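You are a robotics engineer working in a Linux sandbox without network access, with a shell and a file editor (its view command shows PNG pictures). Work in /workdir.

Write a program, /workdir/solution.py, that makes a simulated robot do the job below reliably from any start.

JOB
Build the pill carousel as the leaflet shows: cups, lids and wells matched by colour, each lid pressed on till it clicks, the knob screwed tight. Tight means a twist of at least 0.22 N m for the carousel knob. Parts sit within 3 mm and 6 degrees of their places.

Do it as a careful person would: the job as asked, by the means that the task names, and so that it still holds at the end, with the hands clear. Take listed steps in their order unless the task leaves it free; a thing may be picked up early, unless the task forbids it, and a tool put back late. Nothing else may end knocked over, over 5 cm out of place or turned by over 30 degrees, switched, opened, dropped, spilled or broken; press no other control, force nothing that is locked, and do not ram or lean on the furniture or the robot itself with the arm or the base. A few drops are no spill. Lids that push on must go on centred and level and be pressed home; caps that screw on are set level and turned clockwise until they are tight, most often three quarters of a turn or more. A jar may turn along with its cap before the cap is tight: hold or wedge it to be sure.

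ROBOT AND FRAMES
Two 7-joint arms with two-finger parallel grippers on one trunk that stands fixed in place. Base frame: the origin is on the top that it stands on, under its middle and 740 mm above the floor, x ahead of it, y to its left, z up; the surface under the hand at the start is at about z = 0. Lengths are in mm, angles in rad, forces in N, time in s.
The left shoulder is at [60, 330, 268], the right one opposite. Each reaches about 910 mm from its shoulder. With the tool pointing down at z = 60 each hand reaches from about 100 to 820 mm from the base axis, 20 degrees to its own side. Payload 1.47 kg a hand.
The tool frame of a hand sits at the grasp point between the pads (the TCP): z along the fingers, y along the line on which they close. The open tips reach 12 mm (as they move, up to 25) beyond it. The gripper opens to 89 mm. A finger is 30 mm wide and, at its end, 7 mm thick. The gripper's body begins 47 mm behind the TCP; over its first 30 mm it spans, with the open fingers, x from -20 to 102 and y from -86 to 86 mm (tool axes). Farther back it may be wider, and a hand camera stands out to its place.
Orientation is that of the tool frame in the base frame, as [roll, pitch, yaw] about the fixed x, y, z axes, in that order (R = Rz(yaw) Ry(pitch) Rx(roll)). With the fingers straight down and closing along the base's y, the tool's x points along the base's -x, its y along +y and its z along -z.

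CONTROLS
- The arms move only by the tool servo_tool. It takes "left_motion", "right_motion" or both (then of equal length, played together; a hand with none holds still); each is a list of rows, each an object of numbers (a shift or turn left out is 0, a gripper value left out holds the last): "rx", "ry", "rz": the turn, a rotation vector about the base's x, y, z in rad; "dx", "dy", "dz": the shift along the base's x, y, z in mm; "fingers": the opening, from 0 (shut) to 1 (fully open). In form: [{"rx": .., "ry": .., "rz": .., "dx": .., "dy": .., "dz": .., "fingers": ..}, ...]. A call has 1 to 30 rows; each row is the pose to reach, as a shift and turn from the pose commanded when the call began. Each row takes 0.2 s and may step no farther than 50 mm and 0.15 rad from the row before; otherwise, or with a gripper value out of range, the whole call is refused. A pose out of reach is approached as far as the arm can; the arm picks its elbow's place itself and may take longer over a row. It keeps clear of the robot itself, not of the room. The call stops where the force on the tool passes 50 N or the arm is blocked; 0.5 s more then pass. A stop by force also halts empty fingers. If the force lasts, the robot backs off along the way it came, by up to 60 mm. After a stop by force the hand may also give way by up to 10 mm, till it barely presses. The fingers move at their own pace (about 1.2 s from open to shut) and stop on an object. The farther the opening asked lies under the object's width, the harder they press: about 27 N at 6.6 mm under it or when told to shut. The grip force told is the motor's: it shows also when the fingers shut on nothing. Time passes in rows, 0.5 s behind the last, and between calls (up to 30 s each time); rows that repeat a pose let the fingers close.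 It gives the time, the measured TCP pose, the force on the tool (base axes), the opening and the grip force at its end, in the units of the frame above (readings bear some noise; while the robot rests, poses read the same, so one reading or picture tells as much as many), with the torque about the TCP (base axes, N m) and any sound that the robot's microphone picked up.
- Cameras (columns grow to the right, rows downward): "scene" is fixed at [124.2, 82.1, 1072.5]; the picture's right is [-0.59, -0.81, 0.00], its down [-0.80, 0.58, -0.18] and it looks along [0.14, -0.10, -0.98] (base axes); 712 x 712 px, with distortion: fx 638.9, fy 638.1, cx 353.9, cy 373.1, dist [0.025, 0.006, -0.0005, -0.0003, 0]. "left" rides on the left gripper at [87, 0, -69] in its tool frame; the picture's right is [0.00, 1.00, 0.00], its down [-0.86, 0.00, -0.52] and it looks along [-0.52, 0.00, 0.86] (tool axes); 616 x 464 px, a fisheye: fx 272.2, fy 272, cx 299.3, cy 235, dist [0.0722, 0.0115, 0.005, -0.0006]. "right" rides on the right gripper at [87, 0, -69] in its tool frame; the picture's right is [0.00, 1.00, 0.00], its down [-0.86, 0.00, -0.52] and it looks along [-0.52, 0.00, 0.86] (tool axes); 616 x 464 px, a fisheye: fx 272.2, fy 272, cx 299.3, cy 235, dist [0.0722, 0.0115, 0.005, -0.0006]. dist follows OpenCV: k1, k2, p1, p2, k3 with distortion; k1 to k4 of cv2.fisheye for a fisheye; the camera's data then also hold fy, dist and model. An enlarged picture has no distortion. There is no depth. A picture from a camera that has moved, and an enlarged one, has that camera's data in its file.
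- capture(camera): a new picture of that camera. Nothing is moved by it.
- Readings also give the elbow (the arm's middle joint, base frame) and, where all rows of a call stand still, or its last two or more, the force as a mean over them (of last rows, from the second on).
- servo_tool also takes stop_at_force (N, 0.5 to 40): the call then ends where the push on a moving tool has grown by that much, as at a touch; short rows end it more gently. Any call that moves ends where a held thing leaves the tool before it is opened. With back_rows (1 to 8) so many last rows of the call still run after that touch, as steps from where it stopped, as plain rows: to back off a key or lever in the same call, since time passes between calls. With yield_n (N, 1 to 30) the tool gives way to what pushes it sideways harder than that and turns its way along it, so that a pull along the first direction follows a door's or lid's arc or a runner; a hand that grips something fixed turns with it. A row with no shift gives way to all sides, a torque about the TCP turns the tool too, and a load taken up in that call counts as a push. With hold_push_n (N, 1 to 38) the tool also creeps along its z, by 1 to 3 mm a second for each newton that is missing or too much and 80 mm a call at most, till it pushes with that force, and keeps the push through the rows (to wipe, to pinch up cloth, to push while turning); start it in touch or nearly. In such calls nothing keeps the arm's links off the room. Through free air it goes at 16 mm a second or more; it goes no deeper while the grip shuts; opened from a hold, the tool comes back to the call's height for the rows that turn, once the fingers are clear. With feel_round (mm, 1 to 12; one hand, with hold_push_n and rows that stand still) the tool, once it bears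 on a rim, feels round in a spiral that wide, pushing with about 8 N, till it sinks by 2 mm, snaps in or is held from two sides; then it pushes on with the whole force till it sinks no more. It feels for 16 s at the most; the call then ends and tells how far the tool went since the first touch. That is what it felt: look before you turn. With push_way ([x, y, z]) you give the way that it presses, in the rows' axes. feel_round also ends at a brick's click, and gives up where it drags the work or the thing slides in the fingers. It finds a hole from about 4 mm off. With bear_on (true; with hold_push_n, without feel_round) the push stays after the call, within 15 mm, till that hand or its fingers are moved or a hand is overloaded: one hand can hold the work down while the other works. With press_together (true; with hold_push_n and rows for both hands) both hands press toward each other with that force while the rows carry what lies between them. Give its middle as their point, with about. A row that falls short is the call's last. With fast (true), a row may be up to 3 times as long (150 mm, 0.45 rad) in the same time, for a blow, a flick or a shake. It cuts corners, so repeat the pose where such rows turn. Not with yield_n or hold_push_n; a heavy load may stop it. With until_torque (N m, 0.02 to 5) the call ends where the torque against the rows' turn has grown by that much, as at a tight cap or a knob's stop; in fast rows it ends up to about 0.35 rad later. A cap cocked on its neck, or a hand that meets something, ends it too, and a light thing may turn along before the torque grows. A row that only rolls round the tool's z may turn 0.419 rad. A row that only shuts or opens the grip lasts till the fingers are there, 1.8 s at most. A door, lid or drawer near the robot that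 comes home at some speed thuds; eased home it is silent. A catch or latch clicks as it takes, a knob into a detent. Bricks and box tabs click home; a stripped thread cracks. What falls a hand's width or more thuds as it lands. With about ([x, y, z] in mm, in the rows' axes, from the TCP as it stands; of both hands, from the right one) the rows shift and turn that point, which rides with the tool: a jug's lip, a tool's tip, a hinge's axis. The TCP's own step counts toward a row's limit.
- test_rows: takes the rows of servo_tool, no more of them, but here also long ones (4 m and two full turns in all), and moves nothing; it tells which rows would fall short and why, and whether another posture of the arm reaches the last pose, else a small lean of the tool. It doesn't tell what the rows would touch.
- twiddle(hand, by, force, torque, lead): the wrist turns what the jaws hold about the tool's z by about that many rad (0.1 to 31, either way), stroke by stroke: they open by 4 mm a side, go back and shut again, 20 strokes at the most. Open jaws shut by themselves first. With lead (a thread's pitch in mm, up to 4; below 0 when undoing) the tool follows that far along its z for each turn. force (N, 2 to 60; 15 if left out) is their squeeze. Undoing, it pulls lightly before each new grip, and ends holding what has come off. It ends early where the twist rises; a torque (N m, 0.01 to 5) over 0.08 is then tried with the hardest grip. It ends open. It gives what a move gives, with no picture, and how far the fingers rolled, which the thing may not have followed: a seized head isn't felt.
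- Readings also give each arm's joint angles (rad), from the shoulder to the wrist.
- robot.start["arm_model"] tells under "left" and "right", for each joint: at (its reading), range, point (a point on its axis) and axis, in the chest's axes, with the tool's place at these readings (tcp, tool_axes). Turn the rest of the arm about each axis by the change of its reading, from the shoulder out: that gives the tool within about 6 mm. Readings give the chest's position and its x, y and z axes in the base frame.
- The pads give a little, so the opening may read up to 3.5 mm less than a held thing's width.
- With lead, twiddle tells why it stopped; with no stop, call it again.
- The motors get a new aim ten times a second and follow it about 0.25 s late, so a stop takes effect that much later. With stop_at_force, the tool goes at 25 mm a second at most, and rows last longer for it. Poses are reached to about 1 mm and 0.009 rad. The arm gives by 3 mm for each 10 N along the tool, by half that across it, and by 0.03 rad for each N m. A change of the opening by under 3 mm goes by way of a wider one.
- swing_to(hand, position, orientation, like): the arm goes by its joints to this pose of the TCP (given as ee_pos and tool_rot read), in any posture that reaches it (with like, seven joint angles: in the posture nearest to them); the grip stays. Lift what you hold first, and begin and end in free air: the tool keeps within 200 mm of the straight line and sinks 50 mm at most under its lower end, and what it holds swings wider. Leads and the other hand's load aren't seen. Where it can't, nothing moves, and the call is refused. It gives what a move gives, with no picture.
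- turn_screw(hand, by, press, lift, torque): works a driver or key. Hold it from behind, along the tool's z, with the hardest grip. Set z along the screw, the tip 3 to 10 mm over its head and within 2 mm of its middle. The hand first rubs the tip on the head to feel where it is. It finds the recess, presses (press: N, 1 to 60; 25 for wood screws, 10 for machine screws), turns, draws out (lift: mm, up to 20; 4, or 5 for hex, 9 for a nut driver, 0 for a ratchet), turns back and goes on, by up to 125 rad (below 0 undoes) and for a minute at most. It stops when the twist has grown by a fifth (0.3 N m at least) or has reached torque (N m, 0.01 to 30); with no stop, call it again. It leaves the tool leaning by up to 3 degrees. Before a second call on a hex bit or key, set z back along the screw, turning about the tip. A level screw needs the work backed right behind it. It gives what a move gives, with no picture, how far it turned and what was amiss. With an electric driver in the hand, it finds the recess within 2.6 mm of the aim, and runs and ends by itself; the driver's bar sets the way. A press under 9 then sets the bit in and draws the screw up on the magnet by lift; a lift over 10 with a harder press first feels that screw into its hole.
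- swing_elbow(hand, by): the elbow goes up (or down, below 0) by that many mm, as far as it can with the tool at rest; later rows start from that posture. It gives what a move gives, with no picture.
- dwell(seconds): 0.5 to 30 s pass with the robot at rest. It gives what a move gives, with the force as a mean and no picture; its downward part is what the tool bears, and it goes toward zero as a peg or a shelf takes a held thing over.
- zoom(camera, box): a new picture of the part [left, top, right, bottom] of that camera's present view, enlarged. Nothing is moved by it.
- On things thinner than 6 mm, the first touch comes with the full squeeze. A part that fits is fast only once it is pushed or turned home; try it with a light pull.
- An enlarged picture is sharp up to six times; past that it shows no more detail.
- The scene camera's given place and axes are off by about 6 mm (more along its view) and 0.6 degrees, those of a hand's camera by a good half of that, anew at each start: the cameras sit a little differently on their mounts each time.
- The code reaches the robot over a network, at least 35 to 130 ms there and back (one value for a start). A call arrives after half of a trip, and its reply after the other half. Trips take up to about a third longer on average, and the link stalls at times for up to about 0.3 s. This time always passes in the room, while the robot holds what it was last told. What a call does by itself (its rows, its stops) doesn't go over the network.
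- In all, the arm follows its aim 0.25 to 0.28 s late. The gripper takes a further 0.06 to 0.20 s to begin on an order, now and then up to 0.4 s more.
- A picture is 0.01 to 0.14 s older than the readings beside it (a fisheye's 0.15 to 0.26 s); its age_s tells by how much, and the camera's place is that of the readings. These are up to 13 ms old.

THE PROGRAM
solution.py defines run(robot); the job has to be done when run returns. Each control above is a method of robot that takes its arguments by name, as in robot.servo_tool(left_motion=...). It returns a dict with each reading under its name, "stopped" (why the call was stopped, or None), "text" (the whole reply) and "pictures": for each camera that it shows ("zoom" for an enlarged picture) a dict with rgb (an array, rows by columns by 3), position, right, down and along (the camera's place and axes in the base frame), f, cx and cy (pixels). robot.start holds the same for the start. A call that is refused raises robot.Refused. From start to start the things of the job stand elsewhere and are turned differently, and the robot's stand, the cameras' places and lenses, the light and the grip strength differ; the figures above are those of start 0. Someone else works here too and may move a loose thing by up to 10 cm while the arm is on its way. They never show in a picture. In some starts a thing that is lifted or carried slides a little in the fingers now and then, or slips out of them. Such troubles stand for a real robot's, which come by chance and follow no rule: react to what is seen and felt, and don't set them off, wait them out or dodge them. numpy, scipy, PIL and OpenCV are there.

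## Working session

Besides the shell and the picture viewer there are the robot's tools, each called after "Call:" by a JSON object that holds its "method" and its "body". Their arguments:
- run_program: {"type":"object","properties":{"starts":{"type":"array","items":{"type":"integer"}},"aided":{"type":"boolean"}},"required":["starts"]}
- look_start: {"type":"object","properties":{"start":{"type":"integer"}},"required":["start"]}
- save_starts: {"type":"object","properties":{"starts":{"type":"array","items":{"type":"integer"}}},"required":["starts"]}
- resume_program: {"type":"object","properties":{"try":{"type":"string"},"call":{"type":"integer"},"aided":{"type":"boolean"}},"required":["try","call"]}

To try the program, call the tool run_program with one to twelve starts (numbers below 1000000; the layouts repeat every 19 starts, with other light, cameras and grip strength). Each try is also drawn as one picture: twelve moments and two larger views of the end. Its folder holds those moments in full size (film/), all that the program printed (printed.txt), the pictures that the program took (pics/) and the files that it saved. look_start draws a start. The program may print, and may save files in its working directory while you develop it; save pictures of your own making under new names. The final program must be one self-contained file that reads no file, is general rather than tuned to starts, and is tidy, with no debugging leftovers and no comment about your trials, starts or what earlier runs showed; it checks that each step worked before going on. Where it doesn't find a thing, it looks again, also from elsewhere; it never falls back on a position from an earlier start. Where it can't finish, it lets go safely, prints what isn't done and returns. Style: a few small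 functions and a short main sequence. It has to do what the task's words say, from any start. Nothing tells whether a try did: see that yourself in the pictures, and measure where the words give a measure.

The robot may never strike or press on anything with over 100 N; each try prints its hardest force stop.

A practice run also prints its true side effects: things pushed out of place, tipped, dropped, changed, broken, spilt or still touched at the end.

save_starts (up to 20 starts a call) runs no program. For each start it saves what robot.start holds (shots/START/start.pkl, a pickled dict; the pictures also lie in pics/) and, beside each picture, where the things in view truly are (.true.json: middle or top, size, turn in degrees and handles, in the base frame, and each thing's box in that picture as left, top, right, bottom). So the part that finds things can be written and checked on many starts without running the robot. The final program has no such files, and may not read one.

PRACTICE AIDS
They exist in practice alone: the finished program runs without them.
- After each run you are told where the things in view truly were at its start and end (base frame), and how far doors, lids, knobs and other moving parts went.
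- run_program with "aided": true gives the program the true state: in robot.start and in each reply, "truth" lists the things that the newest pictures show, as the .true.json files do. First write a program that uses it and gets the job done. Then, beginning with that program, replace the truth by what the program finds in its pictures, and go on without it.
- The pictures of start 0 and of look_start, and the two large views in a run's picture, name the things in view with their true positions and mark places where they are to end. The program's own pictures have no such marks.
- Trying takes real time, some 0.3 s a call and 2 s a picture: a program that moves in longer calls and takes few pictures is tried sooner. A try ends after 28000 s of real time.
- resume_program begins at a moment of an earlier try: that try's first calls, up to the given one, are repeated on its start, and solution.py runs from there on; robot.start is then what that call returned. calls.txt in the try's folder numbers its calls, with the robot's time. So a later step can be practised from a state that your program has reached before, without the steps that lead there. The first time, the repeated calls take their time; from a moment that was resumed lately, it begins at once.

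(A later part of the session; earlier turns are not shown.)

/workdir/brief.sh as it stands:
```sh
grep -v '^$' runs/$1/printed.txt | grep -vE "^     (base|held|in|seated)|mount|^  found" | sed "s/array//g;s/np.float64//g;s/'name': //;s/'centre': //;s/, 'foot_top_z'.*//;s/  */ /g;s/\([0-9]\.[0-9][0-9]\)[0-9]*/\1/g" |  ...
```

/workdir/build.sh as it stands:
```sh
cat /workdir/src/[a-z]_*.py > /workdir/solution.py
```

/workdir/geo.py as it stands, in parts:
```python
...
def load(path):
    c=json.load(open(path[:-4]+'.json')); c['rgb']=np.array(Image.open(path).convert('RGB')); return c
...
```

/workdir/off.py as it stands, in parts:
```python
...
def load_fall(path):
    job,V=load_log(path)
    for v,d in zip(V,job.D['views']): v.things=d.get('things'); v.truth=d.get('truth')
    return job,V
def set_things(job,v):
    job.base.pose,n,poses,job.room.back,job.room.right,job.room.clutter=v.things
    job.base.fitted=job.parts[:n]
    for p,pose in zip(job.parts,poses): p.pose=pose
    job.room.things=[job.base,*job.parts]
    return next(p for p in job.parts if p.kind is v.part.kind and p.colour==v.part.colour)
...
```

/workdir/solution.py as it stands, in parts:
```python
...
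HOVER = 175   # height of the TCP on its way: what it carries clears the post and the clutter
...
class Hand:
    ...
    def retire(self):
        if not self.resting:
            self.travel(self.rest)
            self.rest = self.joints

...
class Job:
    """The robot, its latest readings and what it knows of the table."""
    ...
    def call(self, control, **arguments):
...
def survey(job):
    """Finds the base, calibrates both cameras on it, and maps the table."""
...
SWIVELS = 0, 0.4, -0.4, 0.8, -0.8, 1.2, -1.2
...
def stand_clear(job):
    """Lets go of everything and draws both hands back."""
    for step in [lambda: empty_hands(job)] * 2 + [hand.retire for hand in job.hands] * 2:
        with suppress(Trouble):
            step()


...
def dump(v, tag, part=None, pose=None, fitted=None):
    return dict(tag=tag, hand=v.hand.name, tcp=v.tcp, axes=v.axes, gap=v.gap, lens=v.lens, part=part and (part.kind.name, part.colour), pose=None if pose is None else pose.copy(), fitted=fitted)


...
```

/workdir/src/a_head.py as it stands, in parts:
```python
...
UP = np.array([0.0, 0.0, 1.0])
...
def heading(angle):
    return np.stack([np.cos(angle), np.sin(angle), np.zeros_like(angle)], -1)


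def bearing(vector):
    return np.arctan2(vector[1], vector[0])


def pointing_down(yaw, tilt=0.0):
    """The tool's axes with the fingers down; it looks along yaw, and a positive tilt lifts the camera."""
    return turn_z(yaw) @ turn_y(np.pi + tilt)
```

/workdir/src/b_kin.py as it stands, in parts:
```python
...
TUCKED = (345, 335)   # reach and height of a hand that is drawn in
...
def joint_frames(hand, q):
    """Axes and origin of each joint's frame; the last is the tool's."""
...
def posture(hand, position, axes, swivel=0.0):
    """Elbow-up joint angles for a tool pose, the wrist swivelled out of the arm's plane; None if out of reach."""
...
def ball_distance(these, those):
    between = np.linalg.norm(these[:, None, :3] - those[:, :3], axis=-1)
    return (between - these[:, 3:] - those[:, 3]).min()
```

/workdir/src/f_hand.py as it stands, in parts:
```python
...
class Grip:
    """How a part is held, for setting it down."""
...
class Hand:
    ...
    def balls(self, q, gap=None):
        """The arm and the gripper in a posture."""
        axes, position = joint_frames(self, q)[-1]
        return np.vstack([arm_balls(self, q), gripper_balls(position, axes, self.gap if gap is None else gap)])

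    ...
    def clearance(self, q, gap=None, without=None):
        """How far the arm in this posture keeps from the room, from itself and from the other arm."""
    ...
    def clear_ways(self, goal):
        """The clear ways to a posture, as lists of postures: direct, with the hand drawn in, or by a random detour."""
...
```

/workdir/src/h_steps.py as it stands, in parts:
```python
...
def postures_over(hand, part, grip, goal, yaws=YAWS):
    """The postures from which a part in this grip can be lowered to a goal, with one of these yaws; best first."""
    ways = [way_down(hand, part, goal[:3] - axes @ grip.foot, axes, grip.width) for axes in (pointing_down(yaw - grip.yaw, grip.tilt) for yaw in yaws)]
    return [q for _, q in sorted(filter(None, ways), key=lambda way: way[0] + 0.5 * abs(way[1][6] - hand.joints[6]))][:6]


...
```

Call:
{"method": "run_program", "body": {"starts": [38,39], "aided": true}}

```text
start 38: the program ran to its end; ended at 893 s after 408 calls; force stops 0; side effects: pc cup grey is still touched; picture: runs/034_start38/film.png
truly, at the start (base frame, mm): carousel base middle [345.0, -71.0, 50.0], turned -92.0 degrees; red pill cup middle [139.0, 234.0, 21.0], turned 34.0 degrees; orange pill cup middle [453.0, 241.0, 21.0], turned 56.0 degrees; yellow pill cup middle [427.0, 150.0, 21.0], turned -79.0 degrees; green pill cup middle [333.0, 305.0, 21.0], turned 80.0 degrees; blue pill cup middle [303.0, 86.0, 21.0], turned -69.0 degrees; purple pill cup middle [187.0, 19.0, 21.0], turned -49.0 degrees; pink pill cup middle [339.0, 230.0, 21.0], turned -120.0 degrees; grey pill cup middle [205.0, 177.0, 21.0], turned -68.0 degrees; spacer sleeve middle [426.0, 72.0, 26.0], turned -103.0 degrees; carousel cover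 middle [651.0, 213.0, 13.0], turned 114.0 degrees; red cup lid middle [321.0, -248.0, 7.0], turned -90.0 degrees; orange cup lid middle [259.0, -318.0, 7.0], turned 105.0 degrees; yellow cup lid middle [387.0, -228.0, 7.0], turned -67.0 degrees; green cup lid middle [226.0, -246.0, 7.0], turned -155.0 degrees; blue cup lid middle [271.0, -391.0, 7.0], turned 24.0 degrees
truly, at the end (base frame, mm): carousel base middle [345.0, -71.0, 50.0], turned -92.0 degrees; red pill cup middle [139.0, 234.0, 21.0], turned 34.0 degrees; orange pill cup middle [453.0, 241.0, 21.0], turned 56.0 degrees; yellow pill cup middle [427.0, 150.0, 21.0], turned -79.0 degrees; green pill cup middle [333.0, 305.0, 21.0], turned 80.0 degrees; blue pill cup middle [303.0, 86.0, 21.0], turned -69.0 degrees; purple pill cup middle [187.0, 19.0, 21.0], turned -49.0 degrees; pink pill cup middle [339.0, 230.0, 21.0], turned -120.0 degrees; grey pill cup middle [343.0, -524.0, 319.0], turned -7.0 degrees; spacer sleeve middle [426.0, 72.0, 26.0], turned -103.0 degrees; carousel cover middle [651.0, 213.0, 13.0], turned 114.0 degrees; red cup lid middle [321.0, -248.0, 7.0], turned -90.0 degrees; orange cup lid middle [259.0, -318.0, 7.0], turned 105.0 degrees; yellow cup lid middle [387.0, -228.0, 7.0], turned -67.0 degrees; green cup lid middle [226.0, -246.0, 7.0], turned -155.0 degrees; blue cup lid middle [306.0, -454.0, 7.0], turned 63.0 degrees



















































































































































































































































































































































































































































































































































































































































































































































































































































































































































































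


















































































































































































































































































































































































































































































































































































































































































































































































































































































































































































































































































































































































































































































































































































































































































































































































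END 892.8 660.6157464981079 0

start 39: the program ran to its end; ended at 657 s after 302 calls; force stops 0; side effects: none; picture: runs/034_start39/film.png
truly, at the start (base frame, mm): carousel base middle [336.0, 14.0, 50.0], turned -91.0 degrees; red pill cup middle [314.0, 416.0, 21.0], turned 5.0 degrees; orange pill cup middle [453.0, 194.0, 21.0], turned -136.0 degrees; yellow pill cup middle [374.0, 183.0, 21.0], turned 102.0 degrees; green pill cup middle [433.0, 282.0, 21.0], turned -89.0 degrees; blue pill cup middle [287.0, 282.0, 21.0], turned 142.0 degrees; purple pill cup middle [165.0, 107.0, 21.0], turned -95.0 degrees; pink pill cup middle [354.0, 321.0, 21.0], turned 122.0 degrees; grey pill cup middle [196.0, 269.0, 21.0], turned -165.0 degrees; spacer sleeve middle [397.0, 402.0, 26.0], turned -17.0 degrees; carousel cover middle [622.0, 268.0, 13.0], turned 35.0 degrees; red cup lid middle [325.0, -151.0, 7.0], turned -101.0 degrees; orange cup lid middle [368.0, -362.0, 7.0], turned 45.0 degrees; yellow cup lid middle [473.0, -212.0, 7.0], turned -145.0 degrees; green cup lid middle [155.0, -43.0, 7.0], turned 98.0 degrees; blue cup lid middle [210.0, -296.0, 7.0], turned -84.0 degrees
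truly, at the end (base frame, mm): carousel base middle [336.0, 14.0, 50.0], turned -91.0 degrees; red pill cup middle [314.0, 416.0, 21.0], turned 5.0 degrees; orange pill cup middle [453.0, 194.0, 21.0], turned -136.0 degrees; yellow pill cup middle [374.0, 183.0, 21.0], turned 102.0 degrees; green pill cup middle [433.0, 282.0, 21.0], turned -89.0 degrees; blue pill cup middle [287.0, 282.0, 21.0], turned 142.0 degrees; purple pill cup middle [165.0, 107.0, 21.0], turned -95.0 degrees; pink pill cup middle [354.0, 321.0, 21.0], turned 122.0 degrees; grey pill cup middle [255.0, -117.0, 26.0], turned 164.0 degrees; spacer sleeve middle [397.0, 402.0, 26.0], turned -17.0 degrees; carousel cover middle [622.0, 268.0, 13.0], turned 35.0 degrees; red cup lid middle [325.0, -151.0, 7.0], turned -101.0 degrees; orange cup lid middle [368.0, -362.0, 7.0], turned 45.0 degrees; yellow cup lid middle [473.0, -212.0, 7.0], turned -145.0 degrees; green cup lid middle [155.0, -43.0, 7.0], turned 98.0 degrees; blue cup lid middle [270.0, -153.0, 7.0], turned -140.0 degrees









































































































































































































































































































































































































































































































































































































































































































































































































































































































































































































































































































































































































































































































































































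




























































































































































































































































































































































































































































































































































































































































































































































































































































































































































































































































































































































































END 657.3 515.3383719921112 0
```

```bash
cd /workdir; sh brief.sh 034_start38 190; echo ======; sh brief.sh 034_start39 190
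```

```text
FLIP the blue lid
99 take the blue lid right [ 272. -390. 0. 0. 0. 0.] tilt 1.00 gap 40.2 grip Grip(foot=([-0.23, 0. , 37.58]), yaw=3.14, tilt=(-0.57), width=40.6)
 > 109.4 servo_tool right hand out of reach, approached as far as the arm can: row 4 (row 4: the arm would meet the robot's body; short by 30.0 mm and 0.0 rad)
 silhouette the blue lid 3 [ 302.79 -459.79 0. 1.57 0.35] [0.62 2.48 2.48] inside 0.95 beside 0.00 support 0.92
 hollow [0.15 0.31] [0.25 0.25]
 hollow [0.] [0.49]
 TRUTH inspect {'blue cup lid', [303.0, -460.0, 20.0], 'yaw': 110.0, 'tilt': 90
 FOUND middle [ 302.79 -459.79 20.3 ] lean 90 toward -160
 expected toward -160
144 take the blue lid right [ 308.89 -457.56 20.3 3.49 0.54 -1.48] tilt -0.60 gap 40.4 grip Grip(foot=([-16.42, 0. , 24.32]), yaw=0.0, tilt=(0.97), width=40.6)
RECOVER the blue lid
 silhouette the blue lid 3 [ 306.29 -457.04 0. 0. 0. ] [2.9 2.9 1.16] inside 0.97 beside 0.00 support 0.96
 hollow [0.72 0.76 0.56] [0.86 0.87 0.86]
 hollow [] []
 TRUTH inspect {'blue cup lid', [306.0, -457.0, 7.0], 'yaw': 18.0, 'tilt': 180
 FOUND middle [ 306.29 -457.04 6.5 ] lean 180 toward -180
 turn the blue lid right [ 306.29 -457.04 13. 3.14 -0. -3.14] Grip(foot=([-1.03, 0. , 38.08]), yaw=0.0, tilt=(-0.57), width=40.6) [ 305. -457.]
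193 take the blue lid right [ 306.29 -457.04 13. 3.14 -0. -3.14] tilt 1.00 gap 39.6 grip Grip(foot=([-2.12, 0. , 37.97]), yaw=0.0, tilt=(-0.57), width=40.6)
 silhouette the blue lid 3 [ 304.51 -458.83 0. 1.57 -0.53] [0.76 2.29 2.29] inside 0.75 beside 0.00 support 0.91
 hollow [-0.02] [0.5]
 hollow [ 0.01 -0. ] [0.24 0.23]
 TRUTH inspect {'blue cup lid', [304.0, -459.0, 20.0], 'yaw': 60.0, 'tilt': 90
 FOUND middle [ 304.51 -458.83 20.3 ] lean 90 toward -30
 turn the blue lid right [ 298.91 -455.54 20.3 -0.53 0.8 1.35] Grip(foot=([-17.7 , 0. , 24.12]), yaw=0.0, tilt=(1.07), width=40.6) [ 305. -457.]
238 take the blue lid right [ 298.91 -455.54 20.3 -0.53 0.8 1.35] tilt -0.50 gap 39.3 grip Grip(foot=([-17.72, 0. , 24.04]), yaw=0.0, tilt=(1.07), width=40.6)
 silhouette the blue lid 3 [ 305.32 -458.45 0. 0. 0. ] [2.89 2.88 1.14] inside 0.97 beside 0.00 support 0.95
 hollow [0.71 0.8 0.63] [0.87 0.86 0.86]
 hollow [] []
 TRUTH inspect {'blue cup lid', [305.0, -458.0, 7.0], 'yaw': 17.0, 'tilt': 180
 FOUND middle [ 305.32 -458.45 6.5 ] lean 180 toward -180
 turn the blue lid right [ 305.32 -458.45 13. 3.14 -0. -3.14] Grip(foot=([-1.03, 0. , 38.08]), yaw=0.0, tilt=(-0.57), width=40.6) [ 305. -457.]
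287 take the blue lid right [ 305.32 -458.45 13. 3.14 -0. -3.14] tilt 1.00 gap 39.3 grip Grip(foot=([-1.31, 0. , 38.86]), yaw=0.0, tilt=(-0.57), width=40.6)
 silhouette the blue lid 3 [ 305.57 -458.25 0. 1.57 -0.54] [0.72 2.31 2.29] inside 0.76 beside 0.00 support 0.91
 hollow [-0.03] [0.49]
 hollow [ 0. -0.] [0.25 0.23]
 TRUTH inspect {'blue cup lid', [305.0, -458.0, 20.0], 'yaw': 60.0, 'tilt': 90
 FOUND middle [ 305.57 -458.25 20.3 ] lean 90 toward -31
 turn the blue lid right [ 299.98 -454.93 20.3 -0.54 0.8 1.35] Grip(foot=([-17.7 , 0. , 24.12]), yaw=0.0, tilt=(1.07), width=40.6) [ 305. -457.]
332 take the blue lid right [ 299.98 -454.93 20.3 -0.54 0.8 1.35] tilt -0.50 gap 39.5 grip Grip(foot=([-17.58, 0. , 24.76]), yaw=0.0, tilt=(1.07), width=40.6)
 silhouette the blue lid 3 [ 304.77 -457.59 0. 0. 0. ] [2.9 2.89 1.17] inside 0.97 beside 0.00 support 0.95
 hollow [0.69 0.8 0.58] [0.87 0.86 0.86]
 hollow [] []
 FOUND middle [ 304.77 -457.59 6.5 ] lean 180 toward -180
 turn the blue lid right [ 304.77 -457.59 13. 3.14 -0. -3.14] Grip(foot=([-1.03, 0. , 38.08]), yaw=0.0, tilt=(-0.57), width=40.6) [ 305. -457.]
380 take the blue lid right [ 304.77 -457.59 13. 3.14 -0. -3.14] tilt 1.00 gap 39.5 grip Grip(foot=([-0.06, 0. , 37.86]), yaw=0.0, tilt=(-0.57), width=40.6)
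AGAIN the blue lid does not stand upright
 silhouette the blue lid 3 [ 306.26 -457.51 0. 1.57 -0.53] [0.75 2.31 2.31] inside 0.78 beside 0.00 support 0.91
 hollow [0.09] [0.49]
 hollow [ 0. -0.01] [0.25 0.24]
 TRUTH inspect {'blue cup lid', [306.0, -457.0, 20.0], 'yaw': 60.0, 'tilt': 90
 FOUND middle [ 306.26 -457.51 20.3 ] lean 90 toward 150
 turn the blue lid right [ 311.88 -460.78 20.3 2.61 -0.79 -1.36] Grip(foot=([-13.61, 0. , 28.71]), yaw=(3.14), tilt=(0.74), width=40.6) [ 305. -457.]
431 take the blue lid right [ 311.88 -460.78 20.3 2.61 -0.79 -1.36] tilt -0.20 gap 39.7 grip Grip(foot=([-13.7 , 0. , 28.54]), yaw=(3.14), tilt=(0.74), width=40.6)
 silhouette the blue lid 3 [ 306.36 -454.3 0. 0. 0. ] [2.49 2.49 1.13] inside 0.86 beside 0.00 support 0.89
 hollow [-0. 0. 0.] [0.86 0.87 0.87]
 hollow [] []
 TRUTH inspect {'blue cup lid', [306.0, -454.0, 7.0], 'yaw': 63.0, 'tilt': 0
 FOUND middle [ 306.36 -454.3 6.5 ] lean 0 toward 0
FLIP the black knob
480 take the black knob right [ 152. -196. 0. 0. 0. 0.] tilt -0.60 gap 33.7 grip Grip(foot=([-11.06, 0. , 33.14]), yaw=0.0, tilt=(0.97), width=33.4)
NOFLIP swing_to was refused: it found no way there; nothing moved
RECOVER the black knob
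 silhouette the black knob 3 [ 454.16 -182.35 0. 1.57 0.71] [1.35 2.14 2.13] inside 0.79 beside 0.01 support 0.82
 hollow [0.74] [0.48]
 hollow [ 0. -0.] [0.21 0.22]
 FOUND middle [ 454.16 -182.35 16.7 ] lean 90 toward -139
 turn the black knob right [ 462.12 -175.5 16.7 3.85 1.02 -1.19] Grip(foot=([ 8.53, 0. , 32.22]), yaw=0.0, tilt=(-0.67), width=33.4) [ 455. -182.]
529 take the black knob right [ 462.12 -175.5 16.7 3.85 1.02 -1.19] tilt 0.90 gap 33.5 grip Grip(foot=([ 8.16, 0. , 32.17]), yaw=0.0, tilt=(-0.67), width=33.4)
 silhouette the black knob 3 [ 454.82 -181.51 0. 0. 0. ] [2.21 2.21 1.34] inside 0.83 beside 0.00 support 0.80
 hollow [ 0.01 -0. -0.01] [0.86 0.86 0.86]
 hollow [] []
 FOUND middle [ 454.82 -181.51 10.5 ] lean 0 toward 0
FLIP the grey lid
581 take the grey lid left [ 356. -368. 0. 0. 0. 0.] tilt 1.00 gap 40.0 grip Grip(foot=([-1.28, 0. , 38.72]), yaw=3.14, tilt=(-0.57), width=40.6)
NOFLIP swing_to was refused: it found no way there; nothing moved
RECOVER the grey lid
 silhouette the grey lid 3 [489.14 16.32 0. 1.57 -1.74] [0.59 2.19 2.18] inside 0.77 beside 0.00 support 0.86
 hollow [0.01] [0.52]
 hollow [-0.03 0. ] [0.26 0.44]
 FOUND middle [489.14 16.32 20.3 ] lean 90 toward 80
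 turn the grey lid right [488.02 9.91 20.3 1.4 -1.55 0.27] Grip(foot=([-17.7 , 0. , 24.12]), yaw=0.0, tilt=(1.07), width=40.6) [ 355. -332.]
633 take the grey lid right [488.02 9.91 20.3 1.4 -1.55 0.27] tilt -0.50 gap 39.6 grip Grip(foot=([-17.72, 0. , 24.15]), yaw=0.0, tilt=(1.07), width=40.6)
AGAIN swing_to was refused: it found no way there; nothing moved
AGAIN swing_to was refused: it found no way there; nothing moved
FLIP the grey cup
660 take the grey cup left [206. 176. 0. 0. 0. 0.] tilt -0.60 gap 33.8 grip Grip(foot=([-15.08, 0. , 25.95]), yaw=0.0, tilt=(0.97), width=34)
 silhouette the grey cup 3 [254.96 142.21 0. 1.57 -1.74] [1.06 2.24 2.24] inside 0.70 beside 0.00 support 0.83
 hollow [-0.01] [0.47]
 hollow [0.24 0.44] [0.21 0.4 ]
 TRUTH inspect {'grey pill cup', [255.0, 142.0, 17.0], 'yaw': 170.0, 'tilt': 90
 FOUND middle [254.96 142.21 17. ] lean 90 toward 80
 expected toward 80
706 take the grey cup left [251.43 121.51 17. 1.4 -1.55 0.26] tilt -0.50 gap 33.2 grip Grip(foot=([-17.78, 0. , 26.35]), yaw=0.0, tilt=(1.07), width=34)
RECOVER the grey cup
 silhouette the grey cup 3 [229.02 117.44 0. 0. 0. ] [2.04 2.04 0.61] inside 0.52 beside 0.00 support 0.86
 hollow [0. 0. 0.02] [0.82 0.82 0.82]
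 hollow [] []
 TRUTH inspect {'grey pill cup', [229.0, 118.0, 21.0], 'yaw': 153.0, 'tilt': 180
 FOUND middle [229.02 117.44 21. ] lean 180 toward -180
 turn the grey cup left [229.02 117.44 42. 3.14 -0. -3.14] Grip(foot=([-16.03, 0. , 26.6 ]), yaw=3.14, tilt=(0.97), width=34) [230. 118.]
780 take the grey cup left [229.02 117.44 42. 3.14 -0. -3.14] tilt -0.60 gap 34.1 grip Grip(foot=([-16.45, 0. , 26.03]), yaw=3.14, tilt=(0.97), width=34)
AGAIN swing_to was refused: it found no way there; nothing moved
 silhouette the grey cup 3 [177.22 -84.01 0. 1.57 -0.87] [1.1 2.16 2.15] inside 0.65 beside 0.00 support 0.82
 hollow [-0.05 0.02] [0.12 0.19]
 hollow [0.35] [0.47]
 TRUTH inspect {'grey pill cup', [177.0, -84.0, 17.0], 'yaw': -140.0, 'tilt': 90
 FOUND middle [177.22 -84.01 17. ] lean 90 toward 130
 turn the grey cup right [ 190.81 -100.02 17. 2.27 -1.2 -1.02] Grip(foot=([ 0., 0., 32.]), yaw=(-1.57), tilt=(-1.11e-16), width=42) shift [180. -82.]
838 take the grey cup right [ 190.81 -100.02 17. 2.27 -1.2 -1.02] tilt -0.00 gap 41.5 grip Grip(foot=([ 0.7, 0. , 31.9]), yaw=(-1.57), tilt=(-1.11e-16), width=42)
 silhouette the grey cup 3 [178.53 -82.37 0. 1.57 -1.06] [0.93 2.18 2.19] inside 0.83 beside 0.00 support 0.78
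 hollow [0.] [0.39]
 hollow [0.14] [0.24]
 TRUTH inspect {'grey pill cup', [179.0, -83.0, 17.0], 'yaw': -150.0, 'tilt': 90
 FOUND middle [178.53 -82.37 17. ] lean 90 toward 119
 turn the grey cup right [ 188.83 -100.67 17. 2.08 -1.37 -0.77] Grip(foot=([-18.43, 0. , 26.07]), yaw=0.0, tilt=(1.07), width=34) [180. -82.]
882 take the grey cup right [ 188.83 -100.67 17. 2.08 -1.37 -0.77] tilt -0.50 gap 33.0 grip Grip(foot=([-18.21, 0. , 26.93]), yaw=0.0, tilt=(1.07), width=34)
AGAIN swing_to was refused: it found no way there; nothing moved
END 892.8 660.61 0
======
FLIP the blue lid
97 take the blue lid left [ 212. -292. 0. 0. 0. 0.] tilt 1.00 gap 40.2 grip Grip(foot=([-0.92, 0. , 38.74]), yaw=3.14, tilt=(-0.57), width=40.6)
 silhouette the blue lid 3 [ 379.77 -278.14 0. 1.57 0.37] [0.33 2.32 2.31] inside 0.80 beside 0.00 support 0.90
 hollow [0.04] [0.42]
 hollow [0.] [0.44]
 TRUTH inspect {'blue cup lid', [380.0, -278.0, 20.0], 'yaw': -69.0, 'tilt': 90
 FOUND middle [ 379.77 -278.14 20.3 ] lean 90 toward -159
 expected toward -160
152 take the blue lid right [ 385.83 -275.78 20.3 3.51 0.57 -1.46] tilt -0.50 gap 40.4 grip Grip(foot=([-18.26, 0. , 23.99]), yaw=0.0, tilt=(1.07), width=40.6)
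RECOVER the blue lid
 silhouette the blue lid 3 [ 430.61 -427.58 0. 0. 0. ] [2.95 2.95 1.33] inside 0.98 beside 0.00 support 0.95
 hollow [0.53 0.62 0.58] [0.99 0.86 0.86]
 hollow [] []
 TRUTH inspect {'blue cup lid', [430.0, -427.0, 7.0], 'yaw': -105.0, 'tilt': 180
 FOUND middle [ 430.61 -427.58 6.5 ] lean 180 toward -180
 turn the blue lid left [ 430.61 -427.58 13. 3.14 -0. -3.14] Grip(foot=([-1.03, 0. , 38.08]), yaw=0.0, tilt=(-0.57), width=40.6) [ 455. -378.]
205 take the blue lid left [ 430.61 -427.58 13. 3.14 -0. -3.14] tilt 1.00 gap 39.8 grip Grip(foot=([-0.66, 0. , 37.84]), yaw=0.0, tilt=(-0.57), width=40.6)
AGAIN swing_to was refused: it found no way there; nothing moved
AGAIN swing_to was refused: it found no way there; nothing moved
FLIP the black knob
230 take the black knob right [ 138. -168. 0. 0. 0. 0.] tilt -0.60 gap 34.1 grip Grip(foot=([-11.78, 0. , 34.23]), yaw=0.0, tilt=(0.97), width=33.4)
 silhouette the black knob 3 [ 230.17 -104.9 0. 1.57 -0.01] [1.36 2.16 2.13] inside 0.78 beside 0.00 support 0.78
 hollow [0.] [0.21]
 hollow [0.47] [0.1]
 FOUND middle [ 230.17 -104.9 16.7 ] lean 90 toward -0
 expected toward 0
 > 275.8 servo_tool heard: thud
NOFLIP the blue lid is not in the fingers
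RECOVER the black knob
 silhouette the black knob 3 [ 230.17 -106.2 0. 1.57 0.03] [1.36 2.07 2.06] inside 0.81 beside 0.03 support 0.75
 hollow [0.01] [0.57]
 hollow [0.63 0.63] [0.15 0.13]
 FOUND middle [ 230.17 -106.2 16.7 ] lean 90 toward 2
 turn the black knob left [ 219.67 -106.55 16.7 0.03 -0.05 1.57] Grip(foot=([-17.21, 0. , 26.03]), yaw=0.0, tilt=(1.07), width=33.4) [ 230. -103.]
311 take the black knob left [ 219.67 -106.55 16.7 0.03 -0.05 1.57] tilt -0.50 gap 33.4 grip Grip(foot=([-16.54, 0. , 30.11]), yaw=0.0, tilt=(1.07), width=33.4)
AGAIN swing_to was refused: it found no way there; nothing moved
AGAIN swing_to was refused: it found no way there; nothing moved
FLIP the grey lid
336 take the grey lid right [ 288. -288. 0. 0. 0. 0.] tilt 1.00 gap 40.4 grip Grip(foot=([-0.67, 0. , 37.64]), yaw=3.14, tilt=(-0.57), width=40.6)
NOFLIP swing_to was refused: it found no way there; nothing moved
RECOVER the grey lid
AGAIN swing_to was refused: it found no way there; nothing moved
AGAIN swing_to was refused: it found no way there; nothing moved
FLIP the grey cup
 > 351.3 servo_tool heard: thud
NOFLIP the black knob is not in the fingers
RECOVER the grey cup
 silhouette the grey cup 3 [184.3 275.73 19.93 0.05 -1.02] [1.37 1.61 0.53] inside 0.68 beside 0.03 support 0.56
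 hollow [0.02 0.02 0.02] [0.68 0.83 0.99]
 hollow [] []
 TRUTH inspect {'grey pill cup', [184.0, 276.0, 21.0], 'yaw': 170.0, 'tilt': 0
 FOUND middle [184.3 275.73 41.8 ] lean 177 toward 121
 turn the grey cup left [184.88 274.78 62.77 2.12 -2.64 -1.61] Grip(foot=([-15.49, 0. , 27.34]), yaw=3.14, tilt=(0.91), width=34) [280. 172.]
400 take the grey cup left [184.88 274.78 62.77 2.12 -2.64 -1.61] tilt -0.70 gap 33.8 grip Grip(foot=([-15.35, 0. , 27.6 ]), yaw=3.14, tilt=(0.91), width=34)
AGAIN swing_to was refused: it found no way there; nothing moved
 silhouette the grey cup 3 [ 259.97 -138.66 3.75 1.26 2.2 ] [1. 1.88 1.12] inside 0.75 beside 0.04 support 0.65
 hollow [0.43 0.64] [0.55 0.62]
 hollow [] []
 TRUTH inspect {'grey pill cup', [259.0, -139.0, 27.0], 'yaw': 171.0, 'tilt': 73
 FOUND middle [ 259.97 -138.66 26.34] lean 72 toward 126
 turn the grey cup left [ 271.74 -154.83 19.94 2.2 -1.02 -0.74] Grip(foot=([12.89, 0. , 31.58]), yaw=0.0, tilt=(-0.66), width=34) [ 255. -128.]
453 take the grey cup left [ 271.74 -154.83 19.94 2.2 -1.02 -0.74] tilt 0.60 gap 32.4 grip Grip(foot=([11.86, 0. , 31.09]), yaw=0.0, tilt=(-0.66), width=34)
 silhouette the grey cup 3 [ 255.4 -128.47 12.63 0.01 -2.27] [1.42 2.07 1.26] inside 0.60 beside 0.07 support 0.80
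 hollow [1.1 0.9 0.77] [0.82 0.81 0.99]
 hollow [] []
 TRUTH inspect {'grey pill cup', [256.0, -129.0, 34.0], 'yaw': 156.0, 'tilt': 0
 FOUND middle [ 255.4 -128.47 33.73] lean 0 toward -130
 turn the grey cup left [ 255.49 -128.37 12.73 -2.27 0. -0. ] Grip(foot=([-0.07, 0. , 36. ]), yaw=0.0, tilt=(0.00), width=34) [ 255. -128.]
505 take the grey cup left [ 255.49 -128.37 12.73 -2.27 0. -0. ] tilt -0.00 gap 32.7 grip Grip(foot=([-0.15, 0. , 35.87]), yaw=0.0, tilt=(0.00), width=34)
 silhouette the grey cup 3 [ 256.35 -127.98 12.5 0.02 -2.07] [1.42 2.08 1.25] inside 0.58 beside 0.07 support 0.80
 hollow [1.11 0.91 0.8 ] [0.82 0.81 0.99]
 hollow [] []
 TRUTH inspect {'grey pill cup', [256.0, -128.0, 34.0], 'yaw': 155.0, 'tilt': 0
 FOUND middle [ 256.35 -127.98 33.83] lean 1 toward -118
 turn the grey cup left [ 256.54 -127.62 12.83 -2.07 0.02 -0.01] Grip(foot=([-0.2, 0. , 36. ]), yaw=0.0, tilt=(0.00), width=34) [ 255. -128.]
556 take the grey cup left [ 256.54 -127.62 12.83 -2.07 0.02 -0.01] tilt 0.00 gap 34.2 grip Grip(foot=([-0.5 , 0. , 36.77]), yaw=0.0, tilt=(0.00), width=34)
 silhouette the grey cup 3 [ 255.5 -116.94 0. 0.62 2.02] [1.14 2.21 1.25] inside 0.88 beside 0.14 support 0.79
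 hollow [0.8 0.68 0.68] [0.43 0.99 0.74]
 hollow [] []
 TRUTH inspect {'grey pill cup', [255.0, -117.0, 26.0], 'yaw': 168.0, 'tilt': 37
 FOUND middle [ 255.5 -116.94 26.97] lean 35 toward 116
 turn the grey cup left [ 260.78 -127.89 9.84 2.02 -0.56 -0.27] Grip(foot=([ 6.56, 0. , 34.95]), yaw=0.0, tilt=(-0.31), width=34) [ 255. -128.]
603 take the grey cup left [ 260.78 -127.89 9.84 2.02 -0.56 -0.27] tilt 0.30 gap 32.7 grip Grip(foot=([ 5.67, 0. , 35.2 ]), yaw=0.0, tilt=(-0.31), width=34)
 silhouette the grey cup 3 [ 255.88 -117.42 0.02 0.63 1.83] [1.13 2.18 1.16] inside 0.85 beside 0.14 support 0.78
 hollow [0.76 0.82 0.75] [0.48 0.99 0.72]
 hollow [] []
 TRUTH inspect {'grey pill cup', [255.0, -117.0, 26.0], 'yaw': 164.0, 'tilt': 37
 FOUND middle [ 255.88 -117.42 27. ] lean 36 toward 105
 turn the grey cup left [ 258.98 -129.35 10. 1.83 -0.61 -0.16] Grip(foot=([ 6.75, 0. , 34.88]), yaw=0.0, tilt=(-0.32), width=34) [ 255. -128.]
AGAIN the fingers met something on their way down
END 657.3 515.33 0
```

```bash
cd /workdir; ls runs/034_start38 | head -20; grep -n -i "refus" runs/034_start38/calls.txt | head; sed -n 200,215p runs/034_start38/calls.txt | cut -c1-400; grep -l "was refused" runs/*/printed.txt
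```

```text
calls.txt
film
film.png
pics
printed.txt
solution.py
views.pkl
200 427.9 s servo_tool
201 429.2 s servo_tool
202 430.6 s servo_tool
203 432.6 s servo_tool
204 434.8 s swing_to
205 440.5 s swing_to
206 442.0 s servo_tool
207 445.2 s servo_tool
208 446.8 s servo_tool
209 449.1 s servo_tool
210 451.4 s swing_to
211 452.4 s dwell
212 452.5 s zoom
213 455.3 s swing_to
214 456.4 s dwell
215 456.4 s zoom
runs/034_start38/printed.txt
runs/034_start39/printed.txt
```

```bash
cd /workdir; export OMP_NUM_THREADS=1; cat > t20.py <<'E'
from off import *
job,V=load_fall('runs/034_start38')
moves=job.D['moves']
H={h.name:h for h in job.hands}
def after(t): return [m for m in moves if m[1]<=t][-1]
cases=[(483,'right',18,Grip(np.array([-11.06,0,33.14]),0,0.97,33.4),None),(636,'right',12,Grip(np.array([-17.72,0,24.15]),0,1.07,40.6),(355,-332)),(783,'left',4,Grip(np.array([-16.45,0,26.03]),3.14,0.97,34),(230,118)),(885,'right',4,Grip(np.array([-18.21,0,26.93]),0,1.07,34),(180,-82))]
v=[v for v in V if v.things][0]; set_things(job,v)
job.reply=dict(job.reply)
for h in job.hands:
    for way in heading(-h.side*np.arange(0.7,-0.5,-0.1)):
        q=posture(h,h.shoulder*(1,1,0)+TUCKED[0]*way+TUCKED[1]*UP,pointing_down(bearing(-way)))
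        if q is not None and job.room.clearance(h.balls(q)[6:])>20: h.rest=q; break
for t,name,k,grip,spot in cases:
    m=after(t); h=H[name]; print(m[0],m[1],m[8],m[9])
    if spot is None: continue
    job.reply[name+'_joint angles']=m[9]; job.reply[name+'_ee_pos']=m[8]; job.reply[name+'_finger_gap']=grip.width
    part=job.parts[k]; part.pose=None; h.held=part; h.grip=grip
    for goal in postures_over(h,part,grip,np.r_[spot,0,0,0,0])[:2]:
        way=next(h.clear_ways(goal),None); print(' goal',goal,'way',way and len(way))
        if way:
            for a,b in zip([m[9]]+way,way):
                P=np.array([joint_frames(h,q)[-1][1] for q in np.linspace(a,b,21)]); d=P[-1]-P[0]; s=np.clip((P-P[0])@d/(d@d),0,1)
                print('   ',b,'dev %.0f'%np.linalg.norm(P-P[0]-s[:,None]*d,axis=1).max(),'sink %.0f'%(min(P[0,2],P[-1,2])-P[:,2].min()), 'self %.0f'%min(ball_distance(h.balls(q)[27:],h.balls(q)[:12]) for q in np.linspace(a,b,21)))
    h.held=None
E
python t20.py
```

```text
right 482.3 [ 158.4 -185.8  174.9] [ 0.8  -0.44  0.2   2.62  0.03  1.55 -0.11]
right 634.8 [494.   35.7 176.3] [ 1.13  0.84 -0.56  1.07  0.07  1.7  -0.75]
 goal [-1.53 -1.12  1.66  2.08  0.21  1.69  1.97] way 2
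    [-1.3  -0.69  1.47  1.21  0.08  1.72  1.63] dev 144 sink 0 self 326
    [-1.53 -1.12  1.66  2.08  0.21  1.69  1.97] dev 61 sink 0 self 147
 goal [ 1.46  1.03 -1.41  1.99  0.19  1.79  2.11] way 2
    [ 1.33  0.85 -1.38  1.98  0.09  1.74 -0.37] dev 60 sink 23 self 232
    [ 1.46  1.03 -1.41  1.99  0.19  1.79  2.11] dev 1 sink 0 self 215
left 782.6 [239.9 118.3 176.8] [ 1.88 -0.55 -1.19  2.42 -0.07  1.38  0.89]
 goal [ 0.77 -0.75 -0.67  2.97  0.64  1.   -2.07] way 1
    [ 0.77 -0.75 -0.67  2.97  0.64  1.   -2.07] dev 23 sink 0 self 71
 goal [-0.37 -0.84  0.44  3.02  1.22  1.56 -2.34] way 1
    [-0.37 -0.84  0.44  3.02  1.22  1.56 -2.34] dev 93 sink 0 self 49
right 884.1 [173.  -74.  174.6] [ 2.42 -0.46 -0.93  2.45 -0.58  1.5  -0.27]
 goal [-0.19 -0.4   0.46  2.79  1.03  1.57 -2.59] way 1
    [-0.19 -0.4   0.46  2.79  1.03  1.57 -2.59] dev 88 sink 0 self 70
 goal [ 1.44 -0.51 -1.09  2.73  0.57  1.2  -2.28] way 1
    [ 1.44 -0.51 -1.09  2.73  0.57  1.2  -2.28] dev 62 sink 27 self 130
```

```bash
cd /workdir; cat > exp_swing.py <<'E'


def raw(hand, q):
    axes, position = joint_frames(hand, q)[-1]
    try:
        hand.job.call('swing_to', hand=hand.name, position=position.tolist(), like=q.tolist(), orientation=Rotation.from_matrix(axes).as_euler('xyz').tolist())
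        hand.commanded = hand.position, hand.axes
        return True
    except Trouble as t:
        return False


def run(robot):
    job = Job(robot)
    survey(job)
    rng = np.random.default_rng(1)
    rows = []
    for k in range(150):
        hand = job.hands[k // 75]
        if k % 75 == 0: hand.other.retire()
        while True:
            position = np.r_[rng.uniform(180, 520), -hand.side * rng.uniform(-100, 450), HOVER]
            q = posture(hand, position, pointing_down(rng.uniform(-4, 4), rng.choice([-0.6, 0, 0.97, 1.07])), rng.choice(SWIVELS))
            if q is not None and hand.clearance(q) > 3 and (way := next(hand.clear_ways(q), None)): break
        for b in way:
            a = hand.joints
            ok = raw(hand, b)
            note = ''
            if not ok:
                reached = 0
                for f in (0.25, 0.5, 0.75, 1):
                    if not raw(hand, a + f * (b - a)): break
                    reached = f
                note = reached
            P = np.array([joint_frames(hand, q)[-1][1] for q in np.linspace(a, b, 21)]); d = P[-1] - P[0]; s = np.clip((P - P[0]) @ d / (d @ d), 0, 1)
            rows.append((hand.name, a, b, ok, note, hand.joints))
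            if not ok: print(hand.name, a, b, 'dev %.0f' % np.linalg.norm(P - P[0] - s[:, None] * d, axis=1).max(), 'sink %.0f' % (min(P[0, 2], P[-1, 2]) - P[:, 2].min()), 'reached', note, P[-1])
            if not ok and note != 1: break
    pickle.dump(rows, open('rows.pkl', 'wb'))
    stand_clear(job)
    print('\n' * 3000 + 'END', len(rows))
E
sh build.sh; cat exp_swing.py >> solution.py
```

```text
(no output)
```

Call:
{"method": "run_program", "body": {"starts": [38], "aided": true}}

```text
start 38: the program ran to its end; ended at 821 s after 289 calls; force stops 1, the hardest at 54 N; side effects: none; picture: runs/035_start38/film.png
truly, at the start (base frame, mm): carousel base middle [345.0, -71.0, 50.0], turned -92.0 degrees; red pill cup middle [139.0, 234.0, 21.0], turned 34.0 degrees; orange pill cup middle [453.0, 241.0, 21.0], turned 56.0 degrees; yellow pill cup middle [427.0, 150.0, 21.0], turned -79.0 degrees; green pill cup middle [333.0, 305.0, 21.0], turned 80.0 degrees; blue pill cup middle [303.0, 86.0, 21.0], turned -69.0 degrees; purple pill cup middle [187.0, 19.0, 21.0], turned -49.0 degrees; pink pill cup middle [339.0, 230.0, 21.0], turned -120.0 degrees; grey pill cup middle [205.0, 177.0, 21.0], turned -68.0 degrees; spacer sleeve middle [426.0, 72.0, 26.0], turned -103.0 degrees; carousel cover middle [651.0, 213.0, 13.0], turned 114.0 degrees; red cup lid middle [321.0, -248.0, 7.0], turned -90.0 degrees; orange cup lid middle [259.0, -318.0, 7.0], turned 105.0 degrees; yellow cup lid middle [387.0, -228.0, 7.0], turned -67.0 degrees; green cup lid middle [226.0, -246.0, 7.0], turned -155.0 degrees; blue cup lid middle [271.0, -391.0, 7.0], turned 24.0 degrees
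truly, at the end (base frame, mm): carousel base middle [277.0, -91.0, 50.0], turned -91.0 degrees; red pill cup middle [139.0, 234.0, 21.0], turned 34.0 degrees; orange pill cup middle [453.0, 241.0, 21.0], turned 56.0 degrees; yellow pill cup middle [427.0, 150.0, 21.0], turned -79.0 degrees; green pill cup middle [333.0, 305.0, 21.0], turned 80.0 degrees; blue pill cup middle [303.0, 86.0, 21.0], turned -69.0 degrees; purple pill cup middle [187.0, 19.0, 21.0], turned -49.0 degrees; pink pill cup middle [339.0, 230.0, 21.0], turned -120.0 degrees; grey pill cup middle [205.0, 177.0, 21.0], turned -68.0 degrees; spacer sleeve middle [426.0, 72.0, 26.0], turned -103.0 degrees; carousel cover middle [651.0, 213.0, 13.0], turned 114.0 degrees; red cup lid middle [321.0, -248.0, 7.0], turned -90.0 degrees; orange cup lid middle [259.0, -318.0, 7.0], turned 105.0 degrees; yellow cup lid middle [387.0, -228.0, 7.0], turned -67.0 degrees; green cup lid middle [226.0, -246.0, 7.0], turned -155.0 degrees; blue cup lid middle [271.0, -391.0, 7.0], turned 24.0 degrees











































































































































































































































































































































































































































































































































































































































































































































































































































































































































































































































































































































































































































































































































































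
















































































































































































































































































































































































































































































































































































































































































































































































































































































































































































































































































































































































































END 216
```

```bash
cd /workdir; sh brief.sh 035_start38 220
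```

```text
right [-0.05 -1.11 -0.02 2.97 -0.01 1.29 -0.72] [-0.56 -0.82 1.16 2.95 -0.01 -0.56 -1.06] dev 114 sink 0 reached 0.75 [ 457.17 -126.91 280.52]
right [-0.84 1.07 1.88 2.3 -1. 1.45 0.97] [-0.73 -0.75 1.79 2.74 -0.85 1.65 1.53] dev 75 sink 29 reached 1 [ 312.2 -333.15 295.47]
right [ 1.07 -0.37 -1.13 2.17 0.23 1.46 0.32] [-0.23 -1.11 1.11 2.97 -0.01 1.2 1.79] dev 128 sink 0 reached 0.75 [ 259.78 -367.26 175. ]
left [-1.56 -1.06 1.6 2.65 0.84 -0.15 -1.61] [-1.03 1.05 1.76 2.83 0.82 -1.09 -1.35] dev 51 sink 0 reached 0.75 [460.35 148.28 175. ]
left [ 1.28 -1.06 -1.12 2.49 -0.92 1.41 -1.3 ] [-1. -0.69 1.76 2.53 -0.96 1.88 -1.21] dev 119 sink 0 reached 1 [330.82 331. 358.36]
 > 708.2 swing_to stopped (left hand): the force on the tool passed its limit at 54 N (the readings are from after the stop); the commanded pose is now the measured one
END 216
```

```bash
cd /workdir; export OMP_NUM_THREADS=1; cat > t21.py <<'E'
from off import *
import pickle
R=pickle.load(open('runs/035_start38/rows.pkl','rb'))
job,V=load_fall('runs/034_start38'); H={h.name:h for h in job.hands}
v=[v for v in V if v.things][0]; set_things(job,v)
for n,a,b,ok,note,c in R:
    if ok and abs(c-b).max()>0.15:
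        h=H[n]; f=joint_frames(h,c); print(n,a,b,c,'tcp',f[-1][1],'elbow',f[2][1],'wrist',f[4][1],'tilt %.2f'%np.arcsin(f[-1][0][2,0]), 'goal', joint_frames(h,b)[-1][1])
print(H['right'].limits)
print(np.sort([b[3] for n,a,b,ok,note,c in R if ok])[-30:])
E
python t21.py; grep -n "" runs/035_start38/calls.txt | awk '$2>700 && $2<715'; ls runs/035_start38/film
```

```text
right [ 1.05 -0.47 -0.91  2.48 -0.44  1.02  1.15] [ 0.44  0.05  0.    2.14 -0.    0.95 -0.82] [ 0.64  0.06 -0.2   2.13  0.02  0.95 -0.83] tcp [ 483.15 -129.86  175.15] elbow [ 120.64 -298.    557.66] wrist [ 414.58 -161.9   422.04] tilt 0.00 goal [ 483.17 -130.59  175.  ]
left [ 0.79  0.42  0.21  1.84 -0.9   1.54  2.4 ] [ 0.55 -0.03  0.    2.23  0.    0.94 -0.53] [ 0.4  -0.03  0.15  2.23  0.01  0.94 -0.53] tcp [436.47  97.92 175.5 ] elbow [ 96.62 305.97 562.43] wrist [371.23 137.98 422.13] tilt 0.00 goal [435.7   97.08 175.  ]
left [ 0.58 -0.38 -0.01  2.58 -0.    0.94  0.89] [ 0.13 -0.2   0.76  2.74  0.03 -1.02  0.43] [ 1.99 -0.92 -1.    2.59 -2.7   0.72  2.33] tcp [373.42 -60.96 387.91] elbow [188.41 509.77 467.49] wrist [261.72 169.5  421.05] tilt 1.27 goal [373.91 -60.71 388.07]
left [ 0.99 -0.64 -1.32  2.62 -0.63  0.31  2.86] [ 1.11 -0.38 -1.69  2.21  0.43  0.39 -1.05] [ 1.03 -0.33 -1.54  2.41  0.41  0.2  -0.78] tcp [529.95 571.94 188.36] elbow [ 56.55 437.86 545.42] wrist [340.45 521.17 356.28] tilt 0.65 goal [545.89 621.14 229.18]
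[[-3.05  3.05]
 [-2.02  2.06]
 [-3.05  3.05]
 [-0.05  3.16]
 [-3.05  3.05]
 [-1.66  3.11]
 [-3.05  3.05]]
[2.8  2.82 2.83 2.83 2.84 2.84 2.85 2.85 2.85 2.85 2.85 2.86 2.87 2.88 2.89 2.89 2.89 2.9  2.91 2.92 2.92 2.93 2.94 2.96 2.97 3.02 3.03 3.04 3.06 3.08]
246:246 703.0 s swing_to
247:247 708.2 s swing_to
248:248 711.3 s swing_to
00_0s.png
01_29s.png
02_65s.png
03_119s.png
04_153s.png
05_195s.png
06_250s.png
07_317s.png
08_394s.png
09_544s.png
10_677s.png
11_821s.png
```

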